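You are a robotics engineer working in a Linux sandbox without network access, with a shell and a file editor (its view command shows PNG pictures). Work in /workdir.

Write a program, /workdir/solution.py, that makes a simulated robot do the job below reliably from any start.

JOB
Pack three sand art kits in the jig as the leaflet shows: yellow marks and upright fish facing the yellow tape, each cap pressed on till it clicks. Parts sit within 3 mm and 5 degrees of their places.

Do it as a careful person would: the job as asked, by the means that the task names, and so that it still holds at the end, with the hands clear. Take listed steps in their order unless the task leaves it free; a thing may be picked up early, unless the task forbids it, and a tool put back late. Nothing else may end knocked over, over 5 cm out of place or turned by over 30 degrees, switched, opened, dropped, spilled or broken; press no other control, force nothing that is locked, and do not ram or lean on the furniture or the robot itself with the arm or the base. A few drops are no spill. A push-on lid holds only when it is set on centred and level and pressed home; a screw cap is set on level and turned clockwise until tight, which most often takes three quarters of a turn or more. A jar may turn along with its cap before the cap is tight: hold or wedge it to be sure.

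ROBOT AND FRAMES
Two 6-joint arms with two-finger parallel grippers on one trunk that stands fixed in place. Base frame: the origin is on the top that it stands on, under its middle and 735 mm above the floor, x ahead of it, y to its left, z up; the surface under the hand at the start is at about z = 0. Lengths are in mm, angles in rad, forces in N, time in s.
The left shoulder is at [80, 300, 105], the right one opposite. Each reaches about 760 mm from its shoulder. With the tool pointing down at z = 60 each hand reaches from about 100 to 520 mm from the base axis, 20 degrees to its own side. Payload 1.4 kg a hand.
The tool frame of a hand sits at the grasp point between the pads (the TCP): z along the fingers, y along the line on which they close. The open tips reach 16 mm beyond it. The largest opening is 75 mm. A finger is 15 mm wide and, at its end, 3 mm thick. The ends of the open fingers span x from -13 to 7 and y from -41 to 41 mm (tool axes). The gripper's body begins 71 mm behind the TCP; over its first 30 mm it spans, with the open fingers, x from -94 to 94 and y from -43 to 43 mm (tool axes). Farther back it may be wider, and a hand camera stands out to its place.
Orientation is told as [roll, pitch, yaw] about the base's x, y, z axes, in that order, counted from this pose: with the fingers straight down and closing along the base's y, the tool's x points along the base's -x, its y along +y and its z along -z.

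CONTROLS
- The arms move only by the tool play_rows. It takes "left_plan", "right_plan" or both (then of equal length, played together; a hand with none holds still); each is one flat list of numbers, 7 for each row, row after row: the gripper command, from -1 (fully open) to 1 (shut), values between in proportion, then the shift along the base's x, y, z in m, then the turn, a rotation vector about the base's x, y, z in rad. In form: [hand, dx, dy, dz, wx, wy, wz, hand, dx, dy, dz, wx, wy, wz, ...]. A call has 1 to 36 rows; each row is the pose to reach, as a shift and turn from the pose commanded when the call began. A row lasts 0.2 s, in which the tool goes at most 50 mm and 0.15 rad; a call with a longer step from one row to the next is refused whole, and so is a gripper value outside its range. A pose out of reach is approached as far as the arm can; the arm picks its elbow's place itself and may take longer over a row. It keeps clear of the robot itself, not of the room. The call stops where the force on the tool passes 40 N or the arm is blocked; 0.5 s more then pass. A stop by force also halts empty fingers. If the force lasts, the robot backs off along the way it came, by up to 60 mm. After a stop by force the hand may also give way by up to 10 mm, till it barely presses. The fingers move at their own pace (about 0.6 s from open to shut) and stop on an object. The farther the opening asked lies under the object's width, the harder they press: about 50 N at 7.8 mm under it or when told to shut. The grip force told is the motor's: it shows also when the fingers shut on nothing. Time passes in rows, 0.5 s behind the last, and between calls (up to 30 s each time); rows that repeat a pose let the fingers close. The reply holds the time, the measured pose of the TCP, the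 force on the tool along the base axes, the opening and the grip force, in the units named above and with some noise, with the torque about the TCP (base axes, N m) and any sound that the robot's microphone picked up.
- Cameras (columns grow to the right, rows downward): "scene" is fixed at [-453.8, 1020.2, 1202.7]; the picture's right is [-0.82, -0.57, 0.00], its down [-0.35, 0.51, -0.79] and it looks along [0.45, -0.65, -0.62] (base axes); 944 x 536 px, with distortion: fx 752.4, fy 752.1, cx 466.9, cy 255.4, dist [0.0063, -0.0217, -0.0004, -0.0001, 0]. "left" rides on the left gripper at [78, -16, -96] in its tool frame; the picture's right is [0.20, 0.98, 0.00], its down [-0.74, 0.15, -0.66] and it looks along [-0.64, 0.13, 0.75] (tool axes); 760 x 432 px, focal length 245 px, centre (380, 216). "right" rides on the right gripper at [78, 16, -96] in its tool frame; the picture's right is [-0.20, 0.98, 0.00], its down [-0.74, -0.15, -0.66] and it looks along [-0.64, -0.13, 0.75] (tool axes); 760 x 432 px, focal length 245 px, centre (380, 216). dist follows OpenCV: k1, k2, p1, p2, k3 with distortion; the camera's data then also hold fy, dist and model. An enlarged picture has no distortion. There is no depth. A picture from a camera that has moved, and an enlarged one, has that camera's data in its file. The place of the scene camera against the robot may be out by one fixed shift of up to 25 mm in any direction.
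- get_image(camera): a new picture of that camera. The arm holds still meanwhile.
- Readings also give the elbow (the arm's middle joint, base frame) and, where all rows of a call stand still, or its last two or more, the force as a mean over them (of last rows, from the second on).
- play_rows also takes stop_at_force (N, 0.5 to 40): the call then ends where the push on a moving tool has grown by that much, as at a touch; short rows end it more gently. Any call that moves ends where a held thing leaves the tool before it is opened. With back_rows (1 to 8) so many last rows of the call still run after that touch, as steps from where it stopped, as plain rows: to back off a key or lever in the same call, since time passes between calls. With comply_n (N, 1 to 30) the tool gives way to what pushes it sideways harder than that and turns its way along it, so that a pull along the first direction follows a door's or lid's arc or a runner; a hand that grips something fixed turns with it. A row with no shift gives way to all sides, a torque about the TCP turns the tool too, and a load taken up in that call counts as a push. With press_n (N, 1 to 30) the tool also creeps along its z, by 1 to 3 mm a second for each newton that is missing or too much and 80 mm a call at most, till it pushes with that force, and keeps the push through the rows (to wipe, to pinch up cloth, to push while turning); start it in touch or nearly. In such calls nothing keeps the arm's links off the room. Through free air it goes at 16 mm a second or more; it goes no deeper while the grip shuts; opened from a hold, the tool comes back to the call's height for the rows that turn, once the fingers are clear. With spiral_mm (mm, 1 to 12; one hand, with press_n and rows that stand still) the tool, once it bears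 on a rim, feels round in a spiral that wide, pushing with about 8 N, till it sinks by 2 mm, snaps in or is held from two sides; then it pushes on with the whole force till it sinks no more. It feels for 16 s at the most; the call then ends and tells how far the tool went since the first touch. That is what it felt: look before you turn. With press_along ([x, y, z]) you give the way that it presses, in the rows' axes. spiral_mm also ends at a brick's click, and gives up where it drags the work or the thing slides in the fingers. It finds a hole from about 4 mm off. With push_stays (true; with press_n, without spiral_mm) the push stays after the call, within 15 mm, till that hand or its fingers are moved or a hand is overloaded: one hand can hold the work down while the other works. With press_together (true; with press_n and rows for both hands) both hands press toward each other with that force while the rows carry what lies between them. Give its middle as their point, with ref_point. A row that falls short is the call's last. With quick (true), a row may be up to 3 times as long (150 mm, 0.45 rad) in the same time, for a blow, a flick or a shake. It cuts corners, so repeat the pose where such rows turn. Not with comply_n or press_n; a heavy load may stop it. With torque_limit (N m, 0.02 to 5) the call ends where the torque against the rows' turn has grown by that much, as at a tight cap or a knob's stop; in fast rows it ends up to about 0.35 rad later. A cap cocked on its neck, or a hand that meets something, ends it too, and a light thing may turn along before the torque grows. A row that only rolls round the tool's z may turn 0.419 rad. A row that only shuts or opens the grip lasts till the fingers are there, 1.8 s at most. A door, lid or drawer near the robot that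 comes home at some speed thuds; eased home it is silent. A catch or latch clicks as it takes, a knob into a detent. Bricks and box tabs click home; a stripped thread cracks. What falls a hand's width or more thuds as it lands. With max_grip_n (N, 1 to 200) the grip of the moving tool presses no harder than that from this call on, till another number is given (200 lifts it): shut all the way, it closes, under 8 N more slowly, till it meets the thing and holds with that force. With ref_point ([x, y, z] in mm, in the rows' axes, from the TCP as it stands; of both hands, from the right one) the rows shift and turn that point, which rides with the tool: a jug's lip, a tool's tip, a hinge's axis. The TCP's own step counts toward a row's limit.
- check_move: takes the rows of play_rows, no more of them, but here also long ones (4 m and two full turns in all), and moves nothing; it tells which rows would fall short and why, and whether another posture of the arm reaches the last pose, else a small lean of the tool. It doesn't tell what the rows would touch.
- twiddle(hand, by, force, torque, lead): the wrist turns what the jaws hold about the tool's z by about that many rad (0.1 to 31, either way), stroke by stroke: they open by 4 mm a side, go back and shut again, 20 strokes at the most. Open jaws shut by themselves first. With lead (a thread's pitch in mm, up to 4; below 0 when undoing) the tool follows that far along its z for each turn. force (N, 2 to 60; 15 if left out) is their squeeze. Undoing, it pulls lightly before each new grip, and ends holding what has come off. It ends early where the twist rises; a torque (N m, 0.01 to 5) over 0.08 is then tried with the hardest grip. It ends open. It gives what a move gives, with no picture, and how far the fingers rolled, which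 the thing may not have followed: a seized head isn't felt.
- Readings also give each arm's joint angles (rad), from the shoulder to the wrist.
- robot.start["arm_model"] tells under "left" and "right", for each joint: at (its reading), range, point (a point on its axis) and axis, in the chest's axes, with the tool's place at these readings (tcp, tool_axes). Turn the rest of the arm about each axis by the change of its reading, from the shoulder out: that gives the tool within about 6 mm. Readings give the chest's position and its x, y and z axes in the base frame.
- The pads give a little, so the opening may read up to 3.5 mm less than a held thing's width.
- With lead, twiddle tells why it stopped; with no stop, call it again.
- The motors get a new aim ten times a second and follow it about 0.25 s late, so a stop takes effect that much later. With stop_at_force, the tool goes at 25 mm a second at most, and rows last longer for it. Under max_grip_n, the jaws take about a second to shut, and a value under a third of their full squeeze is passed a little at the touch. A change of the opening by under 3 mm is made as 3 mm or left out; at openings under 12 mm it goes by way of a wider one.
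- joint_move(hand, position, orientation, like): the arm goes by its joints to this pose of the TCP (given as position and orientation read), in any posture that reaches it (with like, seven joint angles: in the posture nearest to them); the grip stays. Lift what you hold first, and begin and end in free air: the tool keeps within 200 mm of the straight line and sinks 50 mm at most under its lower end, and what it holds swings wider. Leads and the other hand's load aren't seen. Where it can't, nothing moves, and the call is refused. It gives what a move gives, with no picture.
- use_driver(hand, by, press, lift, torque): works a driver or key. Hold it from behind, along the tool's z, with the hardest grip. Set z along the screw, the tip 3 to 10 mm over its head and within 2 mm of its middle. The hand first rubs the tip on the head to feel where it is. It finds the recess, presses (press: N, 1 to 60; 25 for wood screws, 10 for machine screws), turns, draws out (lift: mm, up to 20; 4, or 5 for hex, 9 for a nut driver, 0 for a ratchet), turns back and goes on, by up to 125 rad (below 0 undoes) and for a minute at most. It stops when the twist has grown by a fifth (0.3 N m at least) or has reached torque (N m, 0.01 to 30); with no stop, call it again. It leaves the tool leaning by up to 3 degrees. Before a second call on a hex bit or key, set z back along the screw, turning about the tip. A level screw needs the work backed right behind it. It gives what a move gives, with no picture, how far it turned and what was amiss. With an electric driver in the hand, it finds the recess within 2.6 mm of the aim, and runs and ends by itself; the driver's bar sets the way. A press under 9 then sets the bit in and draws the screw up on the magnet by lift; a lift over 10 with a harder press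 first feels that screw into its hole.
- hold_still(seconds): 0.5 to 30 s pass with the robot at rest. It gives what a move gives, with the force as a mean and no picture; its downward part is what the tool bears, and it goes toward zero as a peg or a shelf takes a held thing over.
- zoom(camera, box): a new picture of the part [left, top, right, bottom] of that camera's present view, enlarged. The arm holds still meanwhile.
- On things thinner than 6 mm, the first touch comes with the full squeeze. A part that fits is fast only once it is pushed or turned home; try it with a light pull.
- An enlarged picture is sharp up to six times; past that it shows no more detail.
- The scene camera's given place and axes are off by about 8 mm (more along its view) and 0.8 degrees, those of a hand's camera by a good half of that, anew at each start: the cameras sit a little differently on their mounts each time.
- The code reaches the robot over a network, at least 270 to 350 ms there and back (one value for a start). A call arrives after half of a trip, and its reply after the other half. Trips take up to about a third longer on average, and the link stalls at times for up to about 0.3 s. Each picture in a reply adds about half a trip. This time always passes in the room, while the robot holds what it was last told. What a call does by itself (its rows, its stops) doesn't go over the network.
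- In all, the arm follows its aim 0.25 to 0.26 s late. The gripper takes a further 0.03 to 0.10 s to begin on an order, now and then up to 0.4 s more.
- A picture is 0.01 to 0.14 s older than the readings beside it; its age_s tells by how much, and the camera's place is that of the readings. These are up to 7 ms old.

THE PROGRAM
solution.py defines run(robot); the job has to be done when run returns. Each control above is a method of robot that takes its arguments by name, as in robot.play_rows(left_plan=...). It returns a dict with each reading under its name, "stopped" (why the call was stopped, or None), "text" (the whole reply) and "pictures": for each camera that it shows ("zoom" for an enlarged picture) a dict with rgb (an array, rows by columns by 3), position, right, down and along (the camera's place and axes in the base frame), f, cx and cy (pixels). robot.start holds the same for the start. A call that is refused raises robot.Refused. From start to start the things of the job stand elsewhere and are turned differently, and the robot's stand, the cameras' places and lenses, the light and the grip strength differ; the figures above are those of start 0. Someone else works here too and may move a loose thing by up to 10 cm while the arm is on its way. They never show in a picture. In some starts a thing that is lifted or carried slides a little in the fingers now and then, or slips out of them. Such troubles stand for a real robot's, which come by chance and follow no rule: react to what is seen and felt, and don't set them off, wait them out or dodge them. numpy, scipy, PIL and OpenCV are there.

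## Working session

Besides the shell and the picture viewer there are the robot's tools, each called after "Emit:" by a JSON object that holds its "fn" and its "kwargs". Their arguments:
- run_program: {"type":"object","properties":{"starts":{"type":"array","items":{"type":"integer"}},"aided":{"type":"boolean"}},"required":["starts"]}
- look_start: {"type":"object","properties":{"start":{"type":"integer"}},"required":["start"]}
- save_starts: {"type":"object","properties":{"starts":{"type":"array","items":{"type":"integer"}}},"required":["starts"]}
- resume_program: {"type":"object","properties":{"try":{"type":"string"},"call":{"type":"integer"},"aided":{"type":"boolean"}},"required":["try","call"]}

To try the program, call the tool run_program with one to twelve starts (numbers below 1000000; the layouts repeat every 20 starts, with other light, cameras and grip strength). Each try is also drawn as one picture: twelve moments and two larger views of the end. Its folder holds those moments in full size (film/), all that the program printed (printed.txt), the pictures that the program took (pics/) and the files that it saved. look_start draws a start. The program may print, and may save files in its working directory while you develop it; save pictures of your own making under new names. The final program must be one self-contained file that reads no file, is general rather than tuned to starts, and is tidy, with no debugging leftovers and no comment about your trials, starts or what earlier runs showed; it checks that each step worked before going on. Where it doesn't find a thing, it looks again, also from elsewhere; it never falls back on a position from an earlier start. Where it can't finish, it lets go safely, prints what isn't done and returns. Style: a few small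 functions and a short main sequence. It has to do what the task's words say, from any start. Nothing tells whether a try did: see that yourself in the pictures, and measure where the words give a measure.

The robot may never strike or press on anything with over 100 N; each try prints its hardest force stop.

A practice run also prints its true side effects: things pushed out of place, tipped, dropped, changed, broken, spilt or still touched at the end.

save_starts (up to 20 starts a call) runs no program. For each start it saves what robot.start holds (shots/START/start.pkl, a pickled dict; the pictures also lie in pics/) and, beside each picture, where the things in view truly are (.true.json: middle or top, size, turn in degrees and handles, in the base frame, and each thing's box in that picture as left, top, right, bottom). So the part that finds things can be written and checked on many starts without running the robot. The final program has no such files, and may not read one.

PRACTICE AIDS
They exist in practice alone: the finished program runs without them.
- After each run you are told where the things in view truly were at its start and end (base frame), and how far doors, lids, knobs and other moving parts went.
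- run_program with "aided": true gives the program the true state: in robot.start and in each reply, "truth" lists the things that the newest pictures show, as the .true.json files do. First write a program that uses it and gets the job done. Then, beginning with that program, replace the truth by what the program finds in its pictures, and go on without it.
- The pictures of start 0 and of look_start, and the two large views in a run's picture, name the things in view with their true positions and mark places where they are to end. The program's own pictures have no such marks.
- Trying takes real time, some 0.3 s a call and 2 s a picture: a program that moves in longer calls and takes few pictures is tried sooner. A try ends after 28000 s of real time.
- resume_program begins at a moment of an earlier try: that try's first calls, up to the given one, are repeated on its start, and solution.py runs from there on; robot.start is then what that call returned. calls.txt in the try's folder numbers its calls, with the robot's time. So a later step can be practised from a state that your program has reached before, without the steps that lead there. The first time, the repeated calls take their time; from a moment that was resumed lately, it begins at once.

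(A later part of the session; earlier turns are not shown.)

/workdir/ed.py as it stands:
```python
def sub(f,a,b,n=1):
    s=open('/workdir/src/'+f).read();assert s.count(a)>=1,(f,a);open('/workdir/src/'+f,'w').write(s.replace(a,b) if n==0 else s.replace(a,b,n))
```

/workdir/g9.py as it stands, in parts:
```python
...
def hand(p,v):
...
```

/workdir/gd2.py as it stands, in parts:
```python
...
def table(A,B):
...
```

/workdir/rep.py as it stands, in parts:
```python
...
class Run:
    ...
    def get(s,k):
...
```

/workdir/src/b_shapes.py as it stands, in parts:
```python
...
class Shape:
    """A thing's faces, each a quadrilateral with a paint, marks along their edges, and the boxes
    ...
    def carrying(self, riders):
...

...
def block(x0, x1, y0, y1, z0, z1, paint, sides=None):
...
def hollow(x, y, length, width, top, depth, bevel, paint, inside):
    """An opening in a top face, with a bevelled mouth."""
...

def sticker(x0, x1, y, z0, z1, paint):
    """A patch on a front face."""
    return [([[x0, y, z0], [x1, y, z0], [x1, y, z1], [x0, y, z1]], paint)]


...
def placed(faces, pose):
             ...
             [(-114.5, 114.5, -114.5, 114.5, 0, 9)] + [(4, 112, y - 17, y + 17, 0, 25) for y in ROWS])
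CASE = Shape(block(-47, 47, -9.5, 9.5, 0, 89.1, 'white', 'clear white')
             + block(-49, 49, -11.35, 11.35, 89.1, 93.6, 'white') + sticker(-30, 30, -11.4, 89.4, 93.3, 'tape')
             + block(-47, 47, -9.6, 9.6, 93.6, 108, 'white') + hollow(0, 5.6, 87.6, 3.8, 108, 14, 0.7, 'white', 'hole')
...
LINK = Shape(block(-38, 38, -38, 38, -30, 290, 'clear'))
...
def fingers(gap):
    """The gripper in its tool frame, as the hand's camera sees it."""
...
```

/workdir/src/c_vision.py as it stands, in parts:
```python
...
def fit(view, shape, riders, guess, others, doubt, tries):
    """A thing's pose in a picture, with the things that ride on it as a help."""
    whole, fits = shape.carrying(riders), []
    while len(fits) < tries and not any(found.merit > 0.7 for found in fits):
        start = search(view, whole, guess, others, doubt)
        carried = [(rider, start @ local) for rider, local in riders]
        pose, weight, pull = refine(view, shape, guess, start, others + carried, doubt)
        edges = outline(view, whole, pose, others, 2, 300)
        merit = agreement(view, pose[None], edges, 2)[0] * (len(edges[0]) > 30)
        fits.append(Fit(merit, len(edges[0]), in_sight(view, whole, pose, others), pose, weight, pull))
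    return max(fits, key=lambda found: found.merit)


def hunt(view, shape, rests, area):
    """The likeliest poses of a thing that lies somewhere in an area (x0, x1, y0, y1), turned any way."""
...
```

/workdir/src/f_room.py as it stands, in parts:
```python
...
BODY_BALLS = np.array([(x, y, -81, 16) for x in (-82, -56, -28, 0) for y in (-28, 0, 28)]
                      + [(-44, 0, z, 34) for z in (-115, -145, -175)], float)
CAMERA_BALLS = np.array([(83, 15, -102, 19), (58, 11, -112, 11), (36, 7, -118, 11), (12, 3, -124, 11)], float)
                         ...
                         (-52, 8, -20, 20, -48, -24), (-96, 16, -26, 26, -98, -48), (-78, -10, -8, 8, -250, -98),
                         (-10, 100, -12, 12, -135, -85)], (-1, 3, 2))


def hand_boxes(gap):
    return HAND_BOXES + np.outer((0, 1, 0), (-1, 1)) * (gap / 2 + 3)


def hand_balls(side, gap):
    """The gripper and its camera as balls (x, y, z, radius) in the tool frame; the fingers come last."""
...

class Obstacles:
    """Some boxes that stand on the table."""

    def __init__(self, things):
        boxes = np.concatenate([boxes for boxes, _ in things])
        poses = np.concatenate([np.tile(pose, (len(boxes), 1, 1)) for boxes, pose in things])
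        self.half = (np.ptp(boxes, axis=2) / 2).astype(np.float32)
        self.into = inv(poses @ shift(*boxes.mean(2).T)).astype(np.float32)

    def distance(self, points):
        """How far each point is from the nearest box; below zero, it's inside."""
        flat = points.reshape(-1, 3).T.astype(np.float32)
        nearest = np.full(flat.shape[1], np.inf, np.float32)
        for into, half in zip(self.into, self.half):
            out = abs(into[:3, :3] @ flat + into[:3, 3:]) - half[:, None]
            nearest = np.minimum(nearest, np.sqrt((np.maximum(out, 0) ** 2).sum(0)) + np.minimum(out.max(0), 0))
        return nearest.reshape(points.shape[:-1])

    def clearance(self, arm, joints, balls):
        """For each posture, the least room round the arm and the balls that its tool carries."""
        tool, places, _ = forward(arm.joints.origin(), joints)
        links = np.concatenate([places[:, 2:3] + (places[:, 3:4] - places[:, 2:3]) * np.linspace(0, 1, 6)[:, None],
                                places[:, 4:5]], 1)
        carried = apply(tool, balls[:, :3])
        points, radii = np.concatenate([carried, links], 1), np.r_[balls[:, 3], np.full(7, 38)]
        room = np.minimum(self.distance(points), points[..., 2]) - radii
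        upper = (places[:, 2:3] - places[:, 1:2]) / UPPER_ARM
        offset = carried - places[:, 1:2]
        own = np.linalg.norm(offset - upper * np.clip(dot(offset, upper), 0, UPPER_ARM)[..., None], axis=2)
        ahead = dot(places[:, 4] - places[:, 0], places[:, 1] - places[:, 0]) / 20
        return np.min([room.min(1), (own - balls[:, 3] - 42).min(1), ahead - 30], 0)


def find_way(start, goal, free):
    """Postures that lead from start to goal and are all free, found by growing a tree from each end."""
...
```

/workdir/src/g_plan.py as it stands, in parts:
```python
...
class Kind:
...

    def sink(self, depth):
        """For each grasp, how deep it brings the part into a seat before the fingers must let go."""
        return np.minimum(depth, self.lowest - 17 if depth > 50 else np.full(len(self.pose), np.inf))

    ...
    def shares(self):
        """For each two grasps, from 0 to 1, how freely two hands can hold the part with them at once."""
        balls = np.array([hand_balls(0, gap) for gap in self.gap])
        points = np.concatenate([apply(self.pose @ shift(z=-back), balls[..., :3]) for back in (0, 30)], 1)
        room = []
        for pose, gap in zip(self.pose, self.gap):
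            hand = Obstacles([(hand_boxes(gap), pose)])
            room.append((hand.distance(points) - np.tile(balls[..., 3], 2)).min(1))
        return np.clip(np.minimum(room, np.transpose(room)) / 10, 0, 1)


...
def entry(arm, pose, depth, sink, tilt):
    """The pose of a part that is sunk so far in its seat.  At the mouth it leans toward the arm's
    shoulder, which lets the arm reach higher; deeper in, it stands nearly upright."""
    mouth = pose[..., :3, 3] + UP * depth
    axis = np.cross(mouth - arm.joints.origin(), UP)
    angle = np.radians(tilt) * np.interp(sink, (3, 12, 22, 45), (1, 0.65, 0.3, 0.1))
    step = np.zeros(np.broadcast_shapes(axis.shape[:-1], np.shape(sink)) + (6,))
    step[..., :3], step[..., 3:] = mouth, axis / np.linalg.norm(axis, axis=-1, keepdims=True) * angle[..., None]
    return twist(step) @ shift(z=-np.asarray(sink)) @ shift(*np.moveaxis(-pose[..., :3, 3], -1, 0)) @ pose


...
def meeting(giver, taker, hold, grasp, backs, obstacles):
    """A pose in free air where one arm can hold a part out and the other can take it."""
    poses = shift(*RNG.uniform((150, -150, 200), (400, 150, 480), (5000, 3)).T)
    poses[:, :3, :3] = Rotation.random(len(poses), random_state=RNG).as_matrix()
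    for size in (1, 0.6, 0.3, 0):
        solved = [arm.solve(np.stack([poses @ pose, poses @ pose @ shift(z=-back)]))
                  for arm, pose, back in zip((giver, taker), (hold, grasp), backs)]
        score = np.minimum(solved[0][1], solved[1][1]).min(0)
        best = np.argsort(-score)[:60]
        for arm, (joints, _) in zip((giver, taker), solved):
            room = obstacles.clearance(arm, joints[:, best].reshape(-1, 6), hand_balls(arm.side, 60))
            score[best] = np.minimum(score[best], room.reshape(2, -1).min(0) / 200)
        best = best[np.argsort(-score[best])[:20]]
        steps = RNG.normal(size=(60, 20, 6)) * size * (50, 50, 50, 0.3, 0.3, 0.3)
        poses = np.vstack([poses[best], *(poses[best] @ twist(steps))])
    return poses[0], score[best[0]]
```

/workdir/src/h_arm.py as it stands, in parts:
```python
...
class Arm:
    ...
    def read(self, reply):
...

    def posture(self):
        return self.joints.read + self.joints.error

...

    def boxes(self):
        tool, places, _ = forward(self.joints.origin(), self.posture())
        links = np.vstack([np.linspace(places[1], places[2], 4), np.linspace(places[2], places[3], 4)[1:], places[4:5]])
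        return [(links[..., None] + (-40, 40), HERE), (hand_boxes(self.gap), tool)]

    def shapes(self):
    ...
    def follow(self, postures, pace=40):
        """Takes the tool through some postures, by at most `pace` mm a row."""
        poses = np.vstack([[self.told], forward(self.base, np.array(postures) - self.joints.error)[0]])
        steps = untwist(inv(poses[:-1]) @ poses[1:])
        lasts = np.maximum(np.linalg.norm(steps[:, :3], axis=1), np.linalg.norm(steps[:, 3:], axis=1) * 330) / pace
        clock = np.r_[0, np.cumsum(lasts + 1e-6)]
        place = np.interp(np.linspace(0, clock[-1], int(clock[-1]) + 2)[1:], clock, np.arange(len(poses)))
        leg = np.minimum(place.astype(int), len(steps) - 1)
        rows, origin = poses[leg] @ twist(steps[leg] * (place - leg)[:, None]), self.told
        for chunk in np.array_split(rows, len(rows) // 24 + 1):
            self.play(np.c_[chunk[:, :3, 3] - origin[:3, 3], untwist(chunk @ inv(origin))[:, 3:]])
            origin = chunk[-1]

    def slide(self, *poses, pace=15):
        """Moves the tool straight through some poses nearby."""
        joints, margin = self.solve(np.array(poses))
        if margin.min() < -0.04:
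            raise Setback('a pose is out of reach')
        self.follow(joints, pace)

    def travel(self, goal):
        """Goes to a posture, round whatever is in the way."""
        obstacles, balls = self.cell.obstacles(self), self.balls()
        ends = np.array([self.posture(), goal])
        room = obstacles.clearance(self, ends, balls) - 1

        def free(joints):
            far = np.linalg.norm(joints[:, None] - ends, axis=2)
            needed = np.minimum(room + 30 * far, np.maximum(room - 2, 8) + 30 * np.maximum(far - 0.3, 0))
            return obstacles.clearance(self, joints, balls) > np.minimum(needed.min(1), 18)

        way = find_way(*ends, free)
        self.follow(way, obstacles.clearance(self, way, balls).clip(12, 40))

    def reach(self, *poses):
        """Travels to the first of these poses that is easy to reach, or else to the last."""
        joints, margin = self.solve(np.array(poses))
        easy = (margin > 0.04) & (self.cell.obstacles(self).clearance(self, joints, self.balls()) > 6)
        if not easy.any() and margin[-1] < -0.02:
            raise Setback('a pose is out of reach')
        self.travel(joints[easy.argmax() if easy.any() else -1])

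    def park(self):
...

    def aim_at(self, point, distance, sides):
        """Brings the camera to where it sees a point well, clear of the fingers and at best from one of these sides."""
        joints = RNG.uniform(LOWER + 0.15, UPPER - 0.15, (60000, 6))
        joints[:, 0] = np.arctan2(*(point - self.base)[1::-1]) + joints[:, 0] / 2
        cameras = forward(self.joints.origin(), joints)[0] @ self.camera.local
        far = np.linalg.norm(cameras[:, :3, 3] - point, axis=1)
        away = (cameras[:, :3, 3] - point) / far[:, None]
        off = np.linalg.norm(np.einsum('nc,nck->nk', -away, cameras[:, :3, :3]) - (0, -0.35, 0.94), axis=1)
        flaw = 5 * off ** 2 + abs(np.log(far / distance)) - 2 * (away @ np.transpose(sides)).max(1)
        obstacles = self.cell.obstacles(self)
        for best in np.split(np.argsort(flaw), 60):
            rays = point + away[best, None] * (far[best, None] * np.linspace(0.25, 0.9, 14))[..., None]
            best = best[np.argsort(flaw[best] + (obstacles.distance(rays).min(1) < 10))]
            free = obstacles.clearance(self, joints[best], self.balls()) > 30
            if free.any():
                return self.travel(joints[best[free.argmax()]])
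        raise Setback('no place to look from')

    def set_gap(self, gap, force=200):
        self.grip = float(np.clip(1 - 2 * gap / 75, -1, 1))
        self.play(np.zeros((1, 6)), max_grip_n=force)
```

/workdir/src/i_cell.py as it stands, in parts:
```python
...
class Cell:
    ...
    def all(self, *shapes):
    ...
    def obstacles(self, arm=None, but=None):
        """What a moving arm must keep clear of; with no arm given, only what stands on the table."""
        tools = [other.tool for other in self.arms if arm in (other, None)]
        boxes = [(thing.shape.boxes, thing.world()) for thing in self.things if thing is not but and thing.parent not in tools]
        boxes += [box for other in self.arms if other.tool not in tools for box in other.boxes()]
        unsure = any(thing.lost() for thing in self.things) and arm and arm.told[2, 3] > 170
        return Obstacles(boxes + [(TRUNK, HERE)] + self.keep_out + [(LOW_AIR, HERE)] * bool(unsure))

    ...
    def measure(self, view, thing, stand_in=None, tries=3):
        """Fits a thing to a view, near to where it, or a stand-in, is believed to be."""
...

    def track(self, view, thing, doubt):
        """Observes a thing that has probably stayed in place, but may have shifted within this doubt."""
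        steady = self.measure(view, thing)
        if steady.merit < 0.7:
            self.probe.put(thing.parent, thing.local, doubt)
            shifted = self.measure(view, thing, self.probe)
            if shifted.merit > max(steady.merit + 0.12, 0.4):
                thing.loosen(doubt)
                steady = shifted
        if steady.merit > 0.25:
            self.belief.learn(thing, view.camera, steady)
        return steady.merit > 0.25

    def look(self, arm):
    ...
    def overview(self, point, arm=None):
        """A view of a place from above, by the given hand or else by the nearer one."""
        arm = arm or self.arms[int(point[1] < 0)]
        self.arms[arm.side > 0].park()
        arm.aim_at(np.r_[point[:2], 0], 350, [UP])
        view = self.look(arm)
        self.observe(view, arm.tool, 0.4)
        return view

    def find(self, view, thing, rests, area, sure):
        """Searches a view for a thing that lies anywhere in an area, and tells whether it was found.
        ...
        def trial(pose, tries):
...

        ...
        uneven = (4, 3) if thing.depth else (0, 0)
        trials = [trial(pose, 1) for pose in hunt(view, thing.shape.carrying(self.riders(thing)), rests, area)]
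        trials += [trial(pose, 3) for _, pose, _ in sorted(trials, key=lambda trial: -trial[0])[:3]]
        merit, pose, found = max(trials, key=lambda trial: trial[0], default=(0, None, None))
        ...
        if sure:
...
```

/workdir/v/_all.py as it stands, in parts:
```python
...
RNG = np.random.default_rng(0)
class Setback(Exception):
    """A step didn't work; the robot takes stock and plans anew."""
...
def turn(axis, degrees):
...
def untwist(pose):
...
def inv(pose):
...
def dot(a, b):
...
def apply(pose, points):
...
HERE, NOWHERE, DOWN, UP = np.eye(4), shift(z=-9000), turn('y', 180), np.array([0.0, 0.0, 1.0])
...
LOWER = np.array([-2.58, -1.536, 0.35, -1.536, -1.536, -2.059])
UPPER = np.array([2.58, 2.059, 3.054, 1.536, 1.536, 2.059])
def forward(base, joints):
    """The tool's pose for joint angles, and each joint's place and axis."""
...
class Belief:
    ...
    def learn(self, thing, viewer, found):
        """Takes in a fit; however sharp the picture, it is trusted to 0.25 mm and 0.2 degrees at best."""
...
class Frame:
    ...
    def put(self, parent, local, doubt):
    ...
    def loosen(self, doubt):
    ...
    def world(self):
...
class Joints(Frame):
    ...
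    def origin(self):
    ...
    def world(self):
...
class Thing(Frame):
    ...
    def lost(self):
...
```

```bash
cd /workdir; cp -r src src_017; cat > e1.py <<'E'
from ed import sub
# ---- room
sub('f_room.py','''def hand_boxes(gap):''','''LINK_RADII = np.array([45, 42, 42, 42, 42, 42, 60, 38])
BULK = len(LINK_RADII) + len(CAMERA_BALLS) + len(BODY_BALLS)


def hand_boxes(gap):''')
sub('f_room.py','''(-10, 100, -12, 12, -135, -85)], (-1, 3, 2))


LINK''','''(-10, 100, -12, 12, -135, -85)], (-1, 3, 2))
LINK''')
sub('f_room.py','''class Obstacles:
    """Some boxes that stand on the table."""

    def __init__(self, things):
        boxes = np.concatenate([boxes for boxes, _ in things])
        poses = np.concatenate([np.tile(pose, (len(boxes), 1, 1)) for boxes, pose in things])
''','''def arm_balls(base, joints, balls):
    """For each posture, the middles and radii of balls that cover the cranked forearm, the wrist
    and what the tool carries.  The first BULK of them leave out the fingers."""
    tool, places, axes = forward(base, joints)
    elbow, wrist, last = np.moveaxis(places[..., 2:5, :], -2, 0)
    crank = elbow + 0.23 * np.cross(wrist - elbow, axes[..., 1, :])
    motor = wrist + 40 * axes[..., 4, :] + 0.3 * (last - wrist)
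    links = np.stack([elbow, *np.linspace(crank, wrist, 5), motor, last], -2)
    return np.concatenate([links, apply(tool, balls[:, :3])], -2), np.r_[LINK_RADII, balls[:, 3]]


class Obstacles:
    """Some boxes, each set with its pose, and some balls."""

    def __init__(self, things, balls=np.zeros((0, 4))):
        things = things + [(balls[:, :3, None] + (0, 0), HERE)]
        boxes = np.concatenate([boxes for boxes, _ in things])
        poses = np.concatenate([np.tile(pose, (len(boxes), 1, 1)) for boxes, pose in things])
        self.radii = np.r_[np.zeros(len(boxes) - len(balls)), balls[:, 3]].astype(np.float32)
''')
sub('f_room.py','''from the nearest box; below zero''','''from the nearest of them; below zero''')
sub('f_room.py','''        for into, half in zip(self.into, self.half):''','''        for into, half, radius in zip(self.into, self.half, self.radii):''')
sub('f_room.py','''np.minimum(out.max(0), 0))''','''np.minimum(out.max(0), 0) - radius)''')
sub('f_room.py','''        tool, places, _ = forward(arm.joints.origin(), joints)
        links = np.concatenate([places[:, 2:3] + (places[:, 3:4] - places[:, 2:3]) * np.linspace(0, 1, 6)[:, None],
                                places[:, 4:5]], 1)
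        carried = apply(tool, balls[:, :3])
        points, radii = np.concatenate([carried, links], 1), np.r_[balls[:, 3], np.full(7, 38)]
''','''        places = forward(arm.joints.origin(), joints)[1]
        points, radii = arm_balls(arm.joints.origin(), joints, balls)
''')
sub('f_room.py','offset = carried - places','offset = points[:, len(LINK_RADII):] - places')
# ---- plan
sub('g_plan.py','''            hand = Obstacles([(hand_boxes(gap), pose)])
            room.append((hand.distance(points) - np.tile(balls[..., 3], 2)).min(1))
''','''            hand, body = Obstacles([(hand_boxes(gap), pose)]), Obstacles([(hand_boxes(gap)[4:], pose)])
            room.append(np.minimum((hand.distance(points) - radii).min(1), (body.distance(points) - radii)[:, bulky].min(1) - 30))
''')
sub('g_plan.py','''        room = []
''','''        radii, bulky, room = np.tile(balls[..., 3], 2), np.tile(np.arange(balls.shape[1]) < BULK - len(LINK_RADII), 2), []
''')
sub('g_plan.py','''        for arm, (joints, _) in zip((giver, taker), solved):
            room = obstacles.clearance(arm, joints[:, best].reshape(-1, 6), hand_balls(arm.side, 60))
            score[best] = np.minimum(score[best], room.reshape(2, -1).min(0) / 200)
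''','''        bodies = []
        for arm, (joints, _) in zip((giver, taker), solved):
            room = obstacles.clearance(arm, joints[:, best].reshape(-1, 6), hand_balls(arm.side, 60))
            score[best] = np.minimum(score[best], room.reshape(2, -1).min(0) / 200)
            bodies.append(arm_balls(arm.joints.origin(), joints[0, best], hand_balls(arm.side, 60)))
        for (links, _), (others, radii) in (bodies, bodies[::-1]):
            room = np.linalg.norm(links[:, :len(LINK_RADII), None] - others[:, None], axis=3) - LINK_RADII[:, None] - radii
            score[best] = np.minimum(score[best], (room.min((1, 2)) - 20) / 200)
''')
sub('g_plan.py','''    angle = np.radians(tilt) * np.interp(sink, (3, 12, 22, 45), (1, 0.65, 0.3, 0.1))''','''    angle = np.radians(tilt) * np.interp(sink, np.array([3, 12, 22, 45]) * min(depth / 25, 1), (1, 0.65, 0.3, 0.1))''')
sub('g_plan.py','''    def sink(self, depth):''','''    def nearest(self, pose):
        """The grasp that is most like this pose of the tool."""
        steps = untwist(inv(self.turns[:, None] @ self.pose).reshape(-1, 4, 4) @ pose) * (1, 1, 1, 70, 70, 70)
        return dot(steps, steps).argmin() % len(self.pose)

    def sink(self, depth):''')
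# ---- arm
sub('h_arm.py','''    def boxes(self):
        tool, places, _ = forward(self.joints.origin(), self.posture())
        links = np.vstack([np.linspace(places[1], places[2], 4), np.linspace(places[2], places[3], 4)[1:], places[4:5]])
        return [(links[..., None] + (-40, 40), HERE), (hand_boxes(self.gap), tool)]
''','''    def body(self):
        """The arm as an obstacle for the other one."""
        tool, places, _ = forward(self.joints.origin(), self.posture())
        links = np.column_stack(arm_balls(self.joints.origin(), self.posture(), np.zeros((0, 4))))
        return Obstacles([(hand_boxes(self.gap), tool)], np.vstack([links, np.c_[np.linspace(*places[1:3], 6), np.full(6, 45)]]))

    def gauge(self, drops=(0,)):
        """A function that tells for postures the room left to the things, and that to the other arm, which may yet drop."""
        def rooms(joints):
            points, radii = arm_balls(self.joints.origin(), joints, balls)
            apart = np.min([other.distance(points + drop * UP) - radii for drop in drops], (0, 2))
            return np.stack([obstacles.clearance(self, joints, balls), apart], 1)

        obstacles, other, balls = self.cell.obstacles(self), self.other().body(), self.balls()
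        return rooms
''')
sub('h_arm.py','''    def posture(self):''','''    def other(self):
        return self.cell.arms[self.side > 0]

    def posture(self):''')
sub('h_arm.py','''        """Takes the tool through some postures, by at most `pace` mm a row."""''','''        """Takes the tool through some postures, by at most `pace` mm a row, and tells whether it got there."""''')
sub('h_arm.py','''            origin = chunk[-1]
''','''            origin = chunk[-1]
            if np.linalg.norm(untwist(inv(origin) @ self.told) * (1, 1, 1, 150, 150, 150)) > 28:
                return False
        return True
''')
sub('h_arm.py','''        if margin.min() < -0.04:
            raise Setback('a pose is out of reach')
        self.follow(joints, pace)
''','''        if margin.min() < -0.04 or not self.follow(joints, pace):
            raise Setback('a pose is out of reach')
''')
s=open('src/h_arm.py').read()
a,b=s.index('    def travel('),s.index('    def reach(')
s=s[:a]+'''    def travel(self, goal):
        """Goes to a posture, round whatever is in the way; if it is halted, it gives the other arm a wider berth."""
        def free(joints):
            far = np.linalg.norm(joints[:, None] - ends, axis=2)[..., None]
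            needed = np.minimum(room + 30 * far, np.maximum(room - 2, 8) + (30, 2 * berth) * np.maximum(far - 0.3, 0))
            return (rooms(joints) > np.minimum(needed.min(1), (18, berth))).all(1)

        for berth in (50, 75, 100):
            ends, rooms = np.array([self.posture(), goal]), self.gauge()
            room = rooms(ends) - 1
            way = find_way(*ends, free)
            if self.follow(way, rooms(way).min(1).clip(12, 40)):
                return
        raise Setback('an arm is held up')

'''+s[b:]
a,b=s.index('    def aim_at('),s.index('    def set_gap(')
s=s[:a]+'''    def aim_at(self, point, distance, sides):
        """Brings the camera to where it sees a point well, clear of the fingers and at best from one of these sides."""
        obstacles, other, rooms = self.cell.obstacles(self), self.other().body(), self.gauge((0, 80))
        joints = RNG.uniform(LOWER + 0.15, UPPER - 0.15, (40000, 6))
        joints[:, 0] = np.arctan2(*(point - self.base)[1::-1]) + joints[:, 0] / 2
        for size in (0.3, 0.2, 0.1, 0):
            cameras = forward(self.joints.origin(), joints)[0] @ self.camera.local
            sight = point - cameras[:, :3, 3]
            far = np.linalg.norm(sight, axis=1)
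            x, y, z = np.einsum('nc,nck->kn', sight / far[:, None], cameras[:, :3, :3])
            flaw = (2 * x ** 2 + 5 * (y + 0.38) ** 2 + 5 * (z - 0.92) ** 2 + 8 * np.maximum(y + 0.25, 0)
                    + 1.5 * abs(np.log(far / distance)) + 2 * (sight @ np.transpose(sides)).min(1) / far)
            best = np.argsort(flaw)[:900]
            rays = point - sight[best, None] * np.linspace(0.15, 0.9, 14)[:, None]
            view = np.minimum(obstacles.distance(rays), other.distance(rays)).min(1)
            room = rooms(joints[best])
            flaw = flaw[best] + np.clip(2 - view / 10, 0, 3) + np.maximum((35, 65) - room, 0).sum(1) / 12
            joints = joints[best[np.argsort(flaw)[:30]]]
            joints = np.vstack([joints, *(joints + RNG.normal(size=(29, 30, 6)) * size)]).clip(LOWER + 0.15, UPPER - 0.15)
        if room[flaw.argmin()].min() < 20:
            raise Setback('no place to look from')
        self.travel(joints[0])

'''+s[b:]
s=s.replace("(self.cell.obstacles(self).clearance(self, joints, self.balls()) > 6)","(self.gauge()(joints).min(1) > 6)")
open('src/h_arm.py','w').write(s)
# ---- cell
sub('i_cell.py','''        """What a moving arm must keep clear of; with no arm given, only what stands on the table."""''','''        """The things that a moving arm must keep clear of; with no arm given, only what stands on the table."""''')
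sub('i_cell.py','''        boxes += [box for other in self.arms if other.tool not in tools for box in other.boxes()]
''','')
sub('i_cell.py','self.arms[arm.side > 0].park()','arm.other().park()')
sub('i_cell.py','''        trials = [trial(pose, 1) for pose in hunt(view, thing.shape.carrying(self.riders(thing)), rests, area)]
''','''        guesses = hunt(view, thing.shape.carrying(self.riders(thing)), rests, area) + [thing.world()] * (not thing.lost())
        trials = [trial(pose, 1) for pose in guesses]
''')
sub('i_cell.py','''    def track(self, view, thing, doubt):
        """Observes a thing that has probably stayed in place, but may have shifted within this doubt."""
        steady = self.measure(view, thing)
        if steady.merit < 0.7:
            self.probe.put(thing.parent, thing.local, doubt)
            shifted = self.measure(view, thing, self.probe)
            if shifted.merit > max(steady.merit + 0.12, 0.4):
                thing.loosen(doubt)
                steady = shifted
        if steady.merit > 0.25:
            self.belief.learn(thing, view.camera, steady)
        return steady.merit > 0.25
''','''    def track(self, view, thing, doubt, swings=(0,)):
        """Observes a thing that has probably stayed in place, but may have shifted within this doubt,
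        and swung about its parent's y by one of these angles."""
        best, swung = self.measure(view, thing), None
        least = max(best.merit + 0.12, 0.4)
        for swing in swings:
            if best.merit < (0.5 if swing else 0.7):
                self.probe.put(thing.parent, turn('y', swing) @ thing.local, doubt)
                found = self.measure(view, thing, self.probe)
                if found.merit > max(least + 0.1 * bool(swing), best.merit):
                    best, swung = found, self.probe.local
        if swung is not None:
            thing.local = swung
            thing.loosen(doubt)
        if best.merit > 0.25:
            self.belief.learn(thing, view.camera, best)
        return best.merit > 0.25
''')
sub('c_vision.py','''* (len(edges[0]) > 30)''','''* min(len(edges[0]) / 90, 1)''')
# ---- see-through case
sub('b_shapes.py','''def sticker(''','''def window(length, height, y, z, depth):
    """A clear pane in a front face: the walls behind it show, but what lies beyond them can't be foretold."""
    mouth, floor, *walls = placed(hollow(0, z, length, height, -y, depth, 0, 'white', 'white'), turn('x', 90))
    return [mouth, (floor[0], 'clear'), *walls]


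def sticker(''')
sub('b_shapes.py','''CASE = Shape(block(-47, 47, -9.5, 9.5, 0, 89.1, 'white', 'clear white')
''','''CASE = Shape(block(-47, 47, -9.5, 9.5, 0, 89.1, 'white')
             + [face for yaw in (0, 180) for face in placed(window(90, 87, -9.5, 45.5, 19), turn('z', yaw))]
''')
E
python e1.py; sed -i "s/^        obstacles, balls = self.cell.obstacles(self), self.balls()$//" src/h_arm.py; export OMP_NUM_THREADS=1; cat > g11.py <<'E'
from rep import *
# refit logged case fits with the new model
for run,ks in (('017_start0',[637,643,652,671,690,709,728,747,647,656,675]),):
    r=Run(run)
    for k in ks:
        views,shape,riders,g,others,doubt,f=r.get(k);n=fit(views[0],shape,riders,g,others,doubt,3)
        d=untwist(inv(g)@n.pose);d[3:]=np.degrees(d[3:]);print(k,f'{f.merit:.2f}/{f.count} -> {n.merit:.2f}/{n.count}',d)
import re
for run in ('017_start6','017_start4','017_start5'):
    r=Run(run);ks=[k for k,l in enumerate(r.log) if l[0]=='fit' and l[3]=='CASE' and l[-1][1]>30 and l[1]>40][::5];o=[]
    for k in ks:
        views,shape,riders,g,others,doubt,f=r.get(k);n=fit(views[0],shape,riders,g,others,doubt,3)
        d=untwist(inv(f.pose)@n.pose);o.append((f.merit,n.merit,f.count,n.count,np.linalg.norm(d[:3])))
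    print(run,len(o),np.mean(o,0),np.percentile(np.array(o)[:,1]-np.array(o)[:,0],[5,25,50,75,95]))
E
python g11.py
```

```text
637 0.45/48 -> 0.40/266 [ 4.03  1.73  3.72  0.53 -0.05  0.83]
643 0.26/97 -> 0.62/300 [ 5.05  0.42  1.77  0.32 -1.24  1.5 ]
652 0.29/101 -> 0.50/300 [ 0.81  0.83 -0.09 -0.23 -0.22 -0.34]
671 0.27/109 -> 0.50/300 [ 0.37 -0.05 -2.55  0.13  0.15  0.04]
690 0.23/111 -> 0.71/300 [ 0.58  0.48 -1.04  0.13 -0.36 -0.48]
709 0.40/88 -> 0.72/300 [-0.33  0.72 -0.54  0.01 -0.09 -0.49]
728 0.54/103 -> 0.52/300 [-0.92  1.68 -0.49  0.35  0.22  0.13]
747 0.51/96 -> 0.72/300 [-0.82  0.29 -0.78  0.18 -0.44 -0.59]
647 0.57/300 -> 0.57/300 [-9.41  0.57  4.01  0.03  8.18  0.09]
656 0.53/300 -> 0.47/300 [ 0.24  0.62 -0.1   0.42  0.02 -0.69]
675 0.54/300 -> 0.37/300 [ 0.08  0.03 -0.06 -0.1   0.01  0.03]
017_start6 18 [  0.79   0.74 271.28 277.83   0.18] [-0.2  -0.06 -0.02  0.    0.01]
017_start4 16 [  0.68   0.7  281.56 288.12   0.26] [-0.03 -0.01  0.    0.01  0.11]
017_start5 21 [  0.66   0.62 290.48 291.05   0.31] [-0.16 -0.08 -0.04  0.01  0.09]
```

```bash
cd /workdir && wc -l src/*.py devtail.py mock.py && cat src/a_head.py src/b_shapes.py
```

```text
   73 src/a_head.py
  116 src/b_shapes.py
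  216 src/c_vision.py
   42 src/d_kinematics.py
  123 src/e_belief.py
  103 src/f_room.py
  150 src/g_plan.py
  159 src/h_arm.py
  123 src/i_cell.py
   66 src/j_survey.py
  256 src/k_act.py
   78 devtail.py
   43 mock.py
 1548 total
"""Packs three sand art kits in the jig, in the order of the leaflet.

Lengths are in mm.  A pose is a 4x4 matrix.  A part's own frame stands in the middle of its foot:
x to the right as seen from its front, y to its back, z up.
"""
import functools
import itertools
from collections import namedtuple

import cv2
import numpy as np
from scipy.optimize import linear_sum_assignment
from scipy.spatial.transform import Rotation

RNG = np.random.default_rng(0)


class Setback(Exception):
    """A step didn't work; the robot takes stock and plans anew."""


# ---------------------------------------------------------------- poses

def shift(x=0.0, y=0.0, z=0.0):
    step = np.stack(np.broadcast_arrays(x, y, z), -1)
    pose = np.tile(np.eye(4), step.shape[:-1] + (1, 1))
    pose[..., :3, 3] = step
    return pose


def turn(axis, degrees):
    pose = np.eye(4)
    pose[:3, :3] = Rotation.from_euler(axis, degrees, degrees=True).as_matrix()
    return pose


def twist(step):
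    """The poses for steps of the form [x, y, z, rotation vector]."""
    step = np.asarray(step, float)
    pose = np.zeros(step.shape[:-1] + (4, 4))
    pose[..., :3, :3] = Rotation.from_rotvec(step[..., 3:].reshape(-1, 3)).as_matrix().reshape(step.shape[:-1] + (3, 3))
    pose[..., :3, 3], pose[..., 3, 3] = step[..., :3], 1
    return pose


def untwist(pose):
    return np.concatenate([pose[..., :3, 3], Rotation.from_matrix(pose[..., :3, :3]).as_rotvec()], -1)


def inv(pose):
    return np.linalg.inv(pose)


def dot(a, b):
    return (a * b).sum(-1)


def apply(pose, points):
    return points @ np.swapaxes(pose[..., :3, :3], -1, -2) + pose[..., None, :3, 3]


def yaw_of(pose):
    return np.degrees(np.arctan2(pose[1, 0], pose[0, 0]))


def spread(frame, mm=1.0, degrees=np.degrees(1)):
    """Six columns: steps of these sizes along and about the axes of a frame."""
    axes, origin = frame[:3, :3], frame[:3, 3]
    steps = np.block([[axes, np.cross(origin, axes.T).T], [np.zeros((3, 3)), axes]])
    return steps * np.r_[np.ones(3) * mm, np.ones(3) * np.radians(degrees)]


HERE, NOWHERE, DOWN, UP = np.eye(4), shift(z=-9000), turn('y', 180), np.array([0.0, 0.0, 1.0])


# ---------------------------------------------------------------- shapes

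COLOURS = dict(table=(165, 178, 170), brown=(160, 139, 103), pit=(104, 87, 64), tape=(216, 228, 138),
               wood=(174, 162, 128), bar=(158, 136, 104), white=(195, 204, 195), hole=(150, 153, 142),
               red=(196, 94, 96), label=(219, 212, 140), fish=(227, 236, 159), card=(188, 196, 185),
               stick=(239, 228, 183), blister=(201, 209, 199), black=(85, 88, 85))
OPPONENT = np.array([[0.09, 0.09, 0.09], [1, -1, 0], [0.32, 0.32, -0.64]], np.float32).T


class Shape:
    """A thing's faces, each a quadrilateral with a paint, marks along their edges, and the boxes
    (x0, x1, y0, y1, z0, z1) that it fills."""

    def __init__(self, faces, boxes=None):
        self.faces, self.quads = faces, np.array([quad for quad, _ in faces], float)
        self.paint = np.array([paint for _, paint in faces])
        self.bounds = np.c_[self.quads.min((0, 1)), self.quads.max((0, 1))]
        self.boxes = np.reshape(boxes or self.bounds, (-1, 3, 2))
        ends = {tuple(sorted([tuple(a), tuple(b)])) for quad in self.quads.round(3)
                for a, b in zip(quad, np.roll(quad, 1, 0)) if (a != b).any()}
        marks, steps = [], []
        for a, b in np.array(sorted(ends)):
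            count = int(np.linalg.norm(b - a) / 0.6) + 1
            marks.append(a + np.outer(np.arange(count) + 0.5, b - a) / count)
            steps.append(np.tile((b - a) / count, (count, 1)))
        self.marks, self.steps = np.concatenate(marks), np.concatenate(steps)

    def carrying(self, riders):
        return Shape(self.faces + [face for shape, pose in riders for face in placed(shape.faces, pose)]) if riders else self


def ring(x0, x1, y0, y1, z):
    return np.array([[x0, y0, z], [x1, y0, z], [x1, y1, z], [x0, y1, z]], float)


def loft(low, high, paints):
    """The faces between two rings; of a box, these are its front, right, back and left."""
    paints = itertools.cycle(paints.split())
    return [([low[i - 1], low[i], high[i], high[i - 1]], next(paints)) for i in np.roll(range(len(low)), -1)]


def block(x0, x1, y0, y1, z0, z1, paint, sides=None):
    low, high = ring(x0, x1, y0, y1, z0), ring(x0, x1, y0, y1, z1)
    return loft(low, high, sides or paint) + [(high, paint), (low[::-1], paint)]


def hollow(x, y, length, width, top, depth, bevel, paint, inside):
    """An opening in a top face, with a bevelled mouth."""
    mouth, neck, floor = [ring(x - length / 2 - b, x + length / 2 + b, y - width / 2 - b, y + width / 2 + b, z)
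                          for b, z in ((bevel, top), (0, top - bevel), (0, top - depth))]
    return ([(mouth, 'opening'), (floor, inside)] + loft(floor[::-1], neck[::-1], inside)
            + (loft(neck[::-1], mouth[::-1], paint) if bevel else []))


def window(length, height, y, z, depth):
    """A clear pane in a front face: the walls behind it show, but what lies beyond them can't be foretold."""
    mouth, floor, *walls = placed(hollow(0, z, length, height, -y, depth, 0, 'white', 'white'), turn('x', 90))
    return [mouth, (floor[0], 'clear'), *walls]


def sticker(x0, x1, y, z0, z1, paint):
    """A patch on a front face."""
    return [([[x0, y, z0], [x1, y, z0], [x1, y, z1], [x0, y, z1]], paint)]


def rod(radius, length, paint):
    angles = np.arange(12) * np.pi / 6
    low = np.c_[radius * np.cos(angles), radius * np.sin(angles), np.zeros(12)]
    high = low + (0, 0, length)
    fans = [[0, i, i + 1, i + 2] for i in range(1, 11, 2)]
    return loft(low, high, paint) + [(high[fan], paint) for fan in fans] + [(low[fan[::-1]], paint) for fan in fans]


def placed(faces, pose):
    return [(apply(pose, np.array(quad, float)), paint) for quad, paint in faces]


ROWS = (-80, 0, 80)
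POCKETS = (-110, 0, 110)
JIG = Shape(block(-167.5, 167.5, -40, 40, 0, 40, 'brown') + sticker(-65.4, 65.4, -40.05, 9.8, 30.6, 'label')
            + [(ring(-160.4, 160.4, -37.15, -24.95, 40.05), 'tape')]
            + [face for x in POCKETS for face in hollow(x, 0, 95.1, 19.95, 40, 29.5, 2.25, 'brown', 'pit')])
RACK = Shape(block(-105, 105, -115, 115, 0, 8.5, 'wood')
             + [face for y in ROWS for face in block(-100, 100, y - 11, y + 11, 8.5, 33.5, 'bar')
                + hollow(-50, y, 88.9, 4.8, 33.5, 21, 0, 'bar', 'pit') + hollow(33, y, 28.9, 8.5, 33.5, 21, 0, 'bar', 'pit')],
             [(-105, 105, -115, 115, 0, 8.5)] + [(-100, 100, y - 11, y + 11, 0, 33.5) for y in ROWS])
TRAY = Shape(block(-114.5, 114.5, -114.5, 114.5, 0, 9, 'wood')
             + [face for y in ROWS for face in block(4, 112, y - 17, y + 17, 9, 25, 'bar')
                + hollow(58, y, 97, 22.4, 25, 14, 0, 'bar', 'pit')],
             [(-114.5, 114.5, -114.5, 114.5, 0, 9)] + [(4, 112, y - 17, y + 17, 0, 25) for y in ROWS])
CASE = Shape(block(-47, 47, -9.5, 9.5, 0, 89.1, 'white')
             + [face for yaw in (0, 180) for face in placed(window(90, 87, -9.5, 45.5, 19), turn('z', yaw))]
             + block(-49, 49, -11.35, 11.35, 89.1, 93.6, 'white') + sticker(-30, 30, -11.4, 89.4, 93.3, 'tape')
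             + block(-47, 47, -9.6, 9.6, 93.6, 108, 'white') + hollow(0, 5.6, 87.6, 3.8, 108, 14, 0.7, 'white', 'hole')
             + hollow(-22, -2.73, 28.7, 9.3, 108, 14, 0.7, 'white', 'hole')
             + hollow(28.05, -2.71, 8.3, 9.3, 108, 14, 0.7, 'white', 'hole'))
BOARD = Shape(block(-42.5, 42.5, -1, 1, 0, 117, 'white', 'fish white card white'))
STRIP = Shape(block(-12.5, 12.5, -3, 3, 0, 110, 'blister', 'blister blister card blister'))
STICK = Shape(rod(3, 112, 'stick'))
CAP = Shape(block(-49.5, 49.5, -12, 12, 0, 32.5, 'red') + block(-18, 18, -1.3, 1.3, 32.5, 47.5, 'red')
            + [face for yaw in (0, 180) for face in placed(sticker(-35.1, 35.1, -12.1, 4.9, 27, 'label'), turn('z', yaw))],
            [(-49.5, 49.5, -12, 12, 0, 32.5), (-18, 18, -1.3, 1.3, 0, 47.5)])
LINK = Shape(block(-38, 38, -38, 38, -30, 290, 'clear'))


@functools.cache
def fingers(gap):
    """The gripper in its tool frame, as the hand's camera sees it."""
    rings = [np.array([[far, 0, z], [near, 0, z], [near, thick, z], [far, min(thick, 4), z]]) for z, near, far, thick
             in ((-63, 7.5, -75, 25), (-45, 7.5, -48.9, 20.05), (-10.6, 7.15, -26.2, 6.33), (16, 6.05, -6.25, 2.66))]
    faces = placed(loft(*rings[:2], 'clear') + loft(*rings[1:3], 'black') + loft(*rings[2:], 'black')
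                   + [(rings[3], 'black')], shift(y=gap / 2))
    return Shape(faces + [(quad[::-1] * (1, -1, 1), paint) for quad, paint in faces]
                 + block(-94, 15, -43, 43, -100, -63, 'clear') + block(-80, -8, -36, 36, -260, -100, 'clear'))
```

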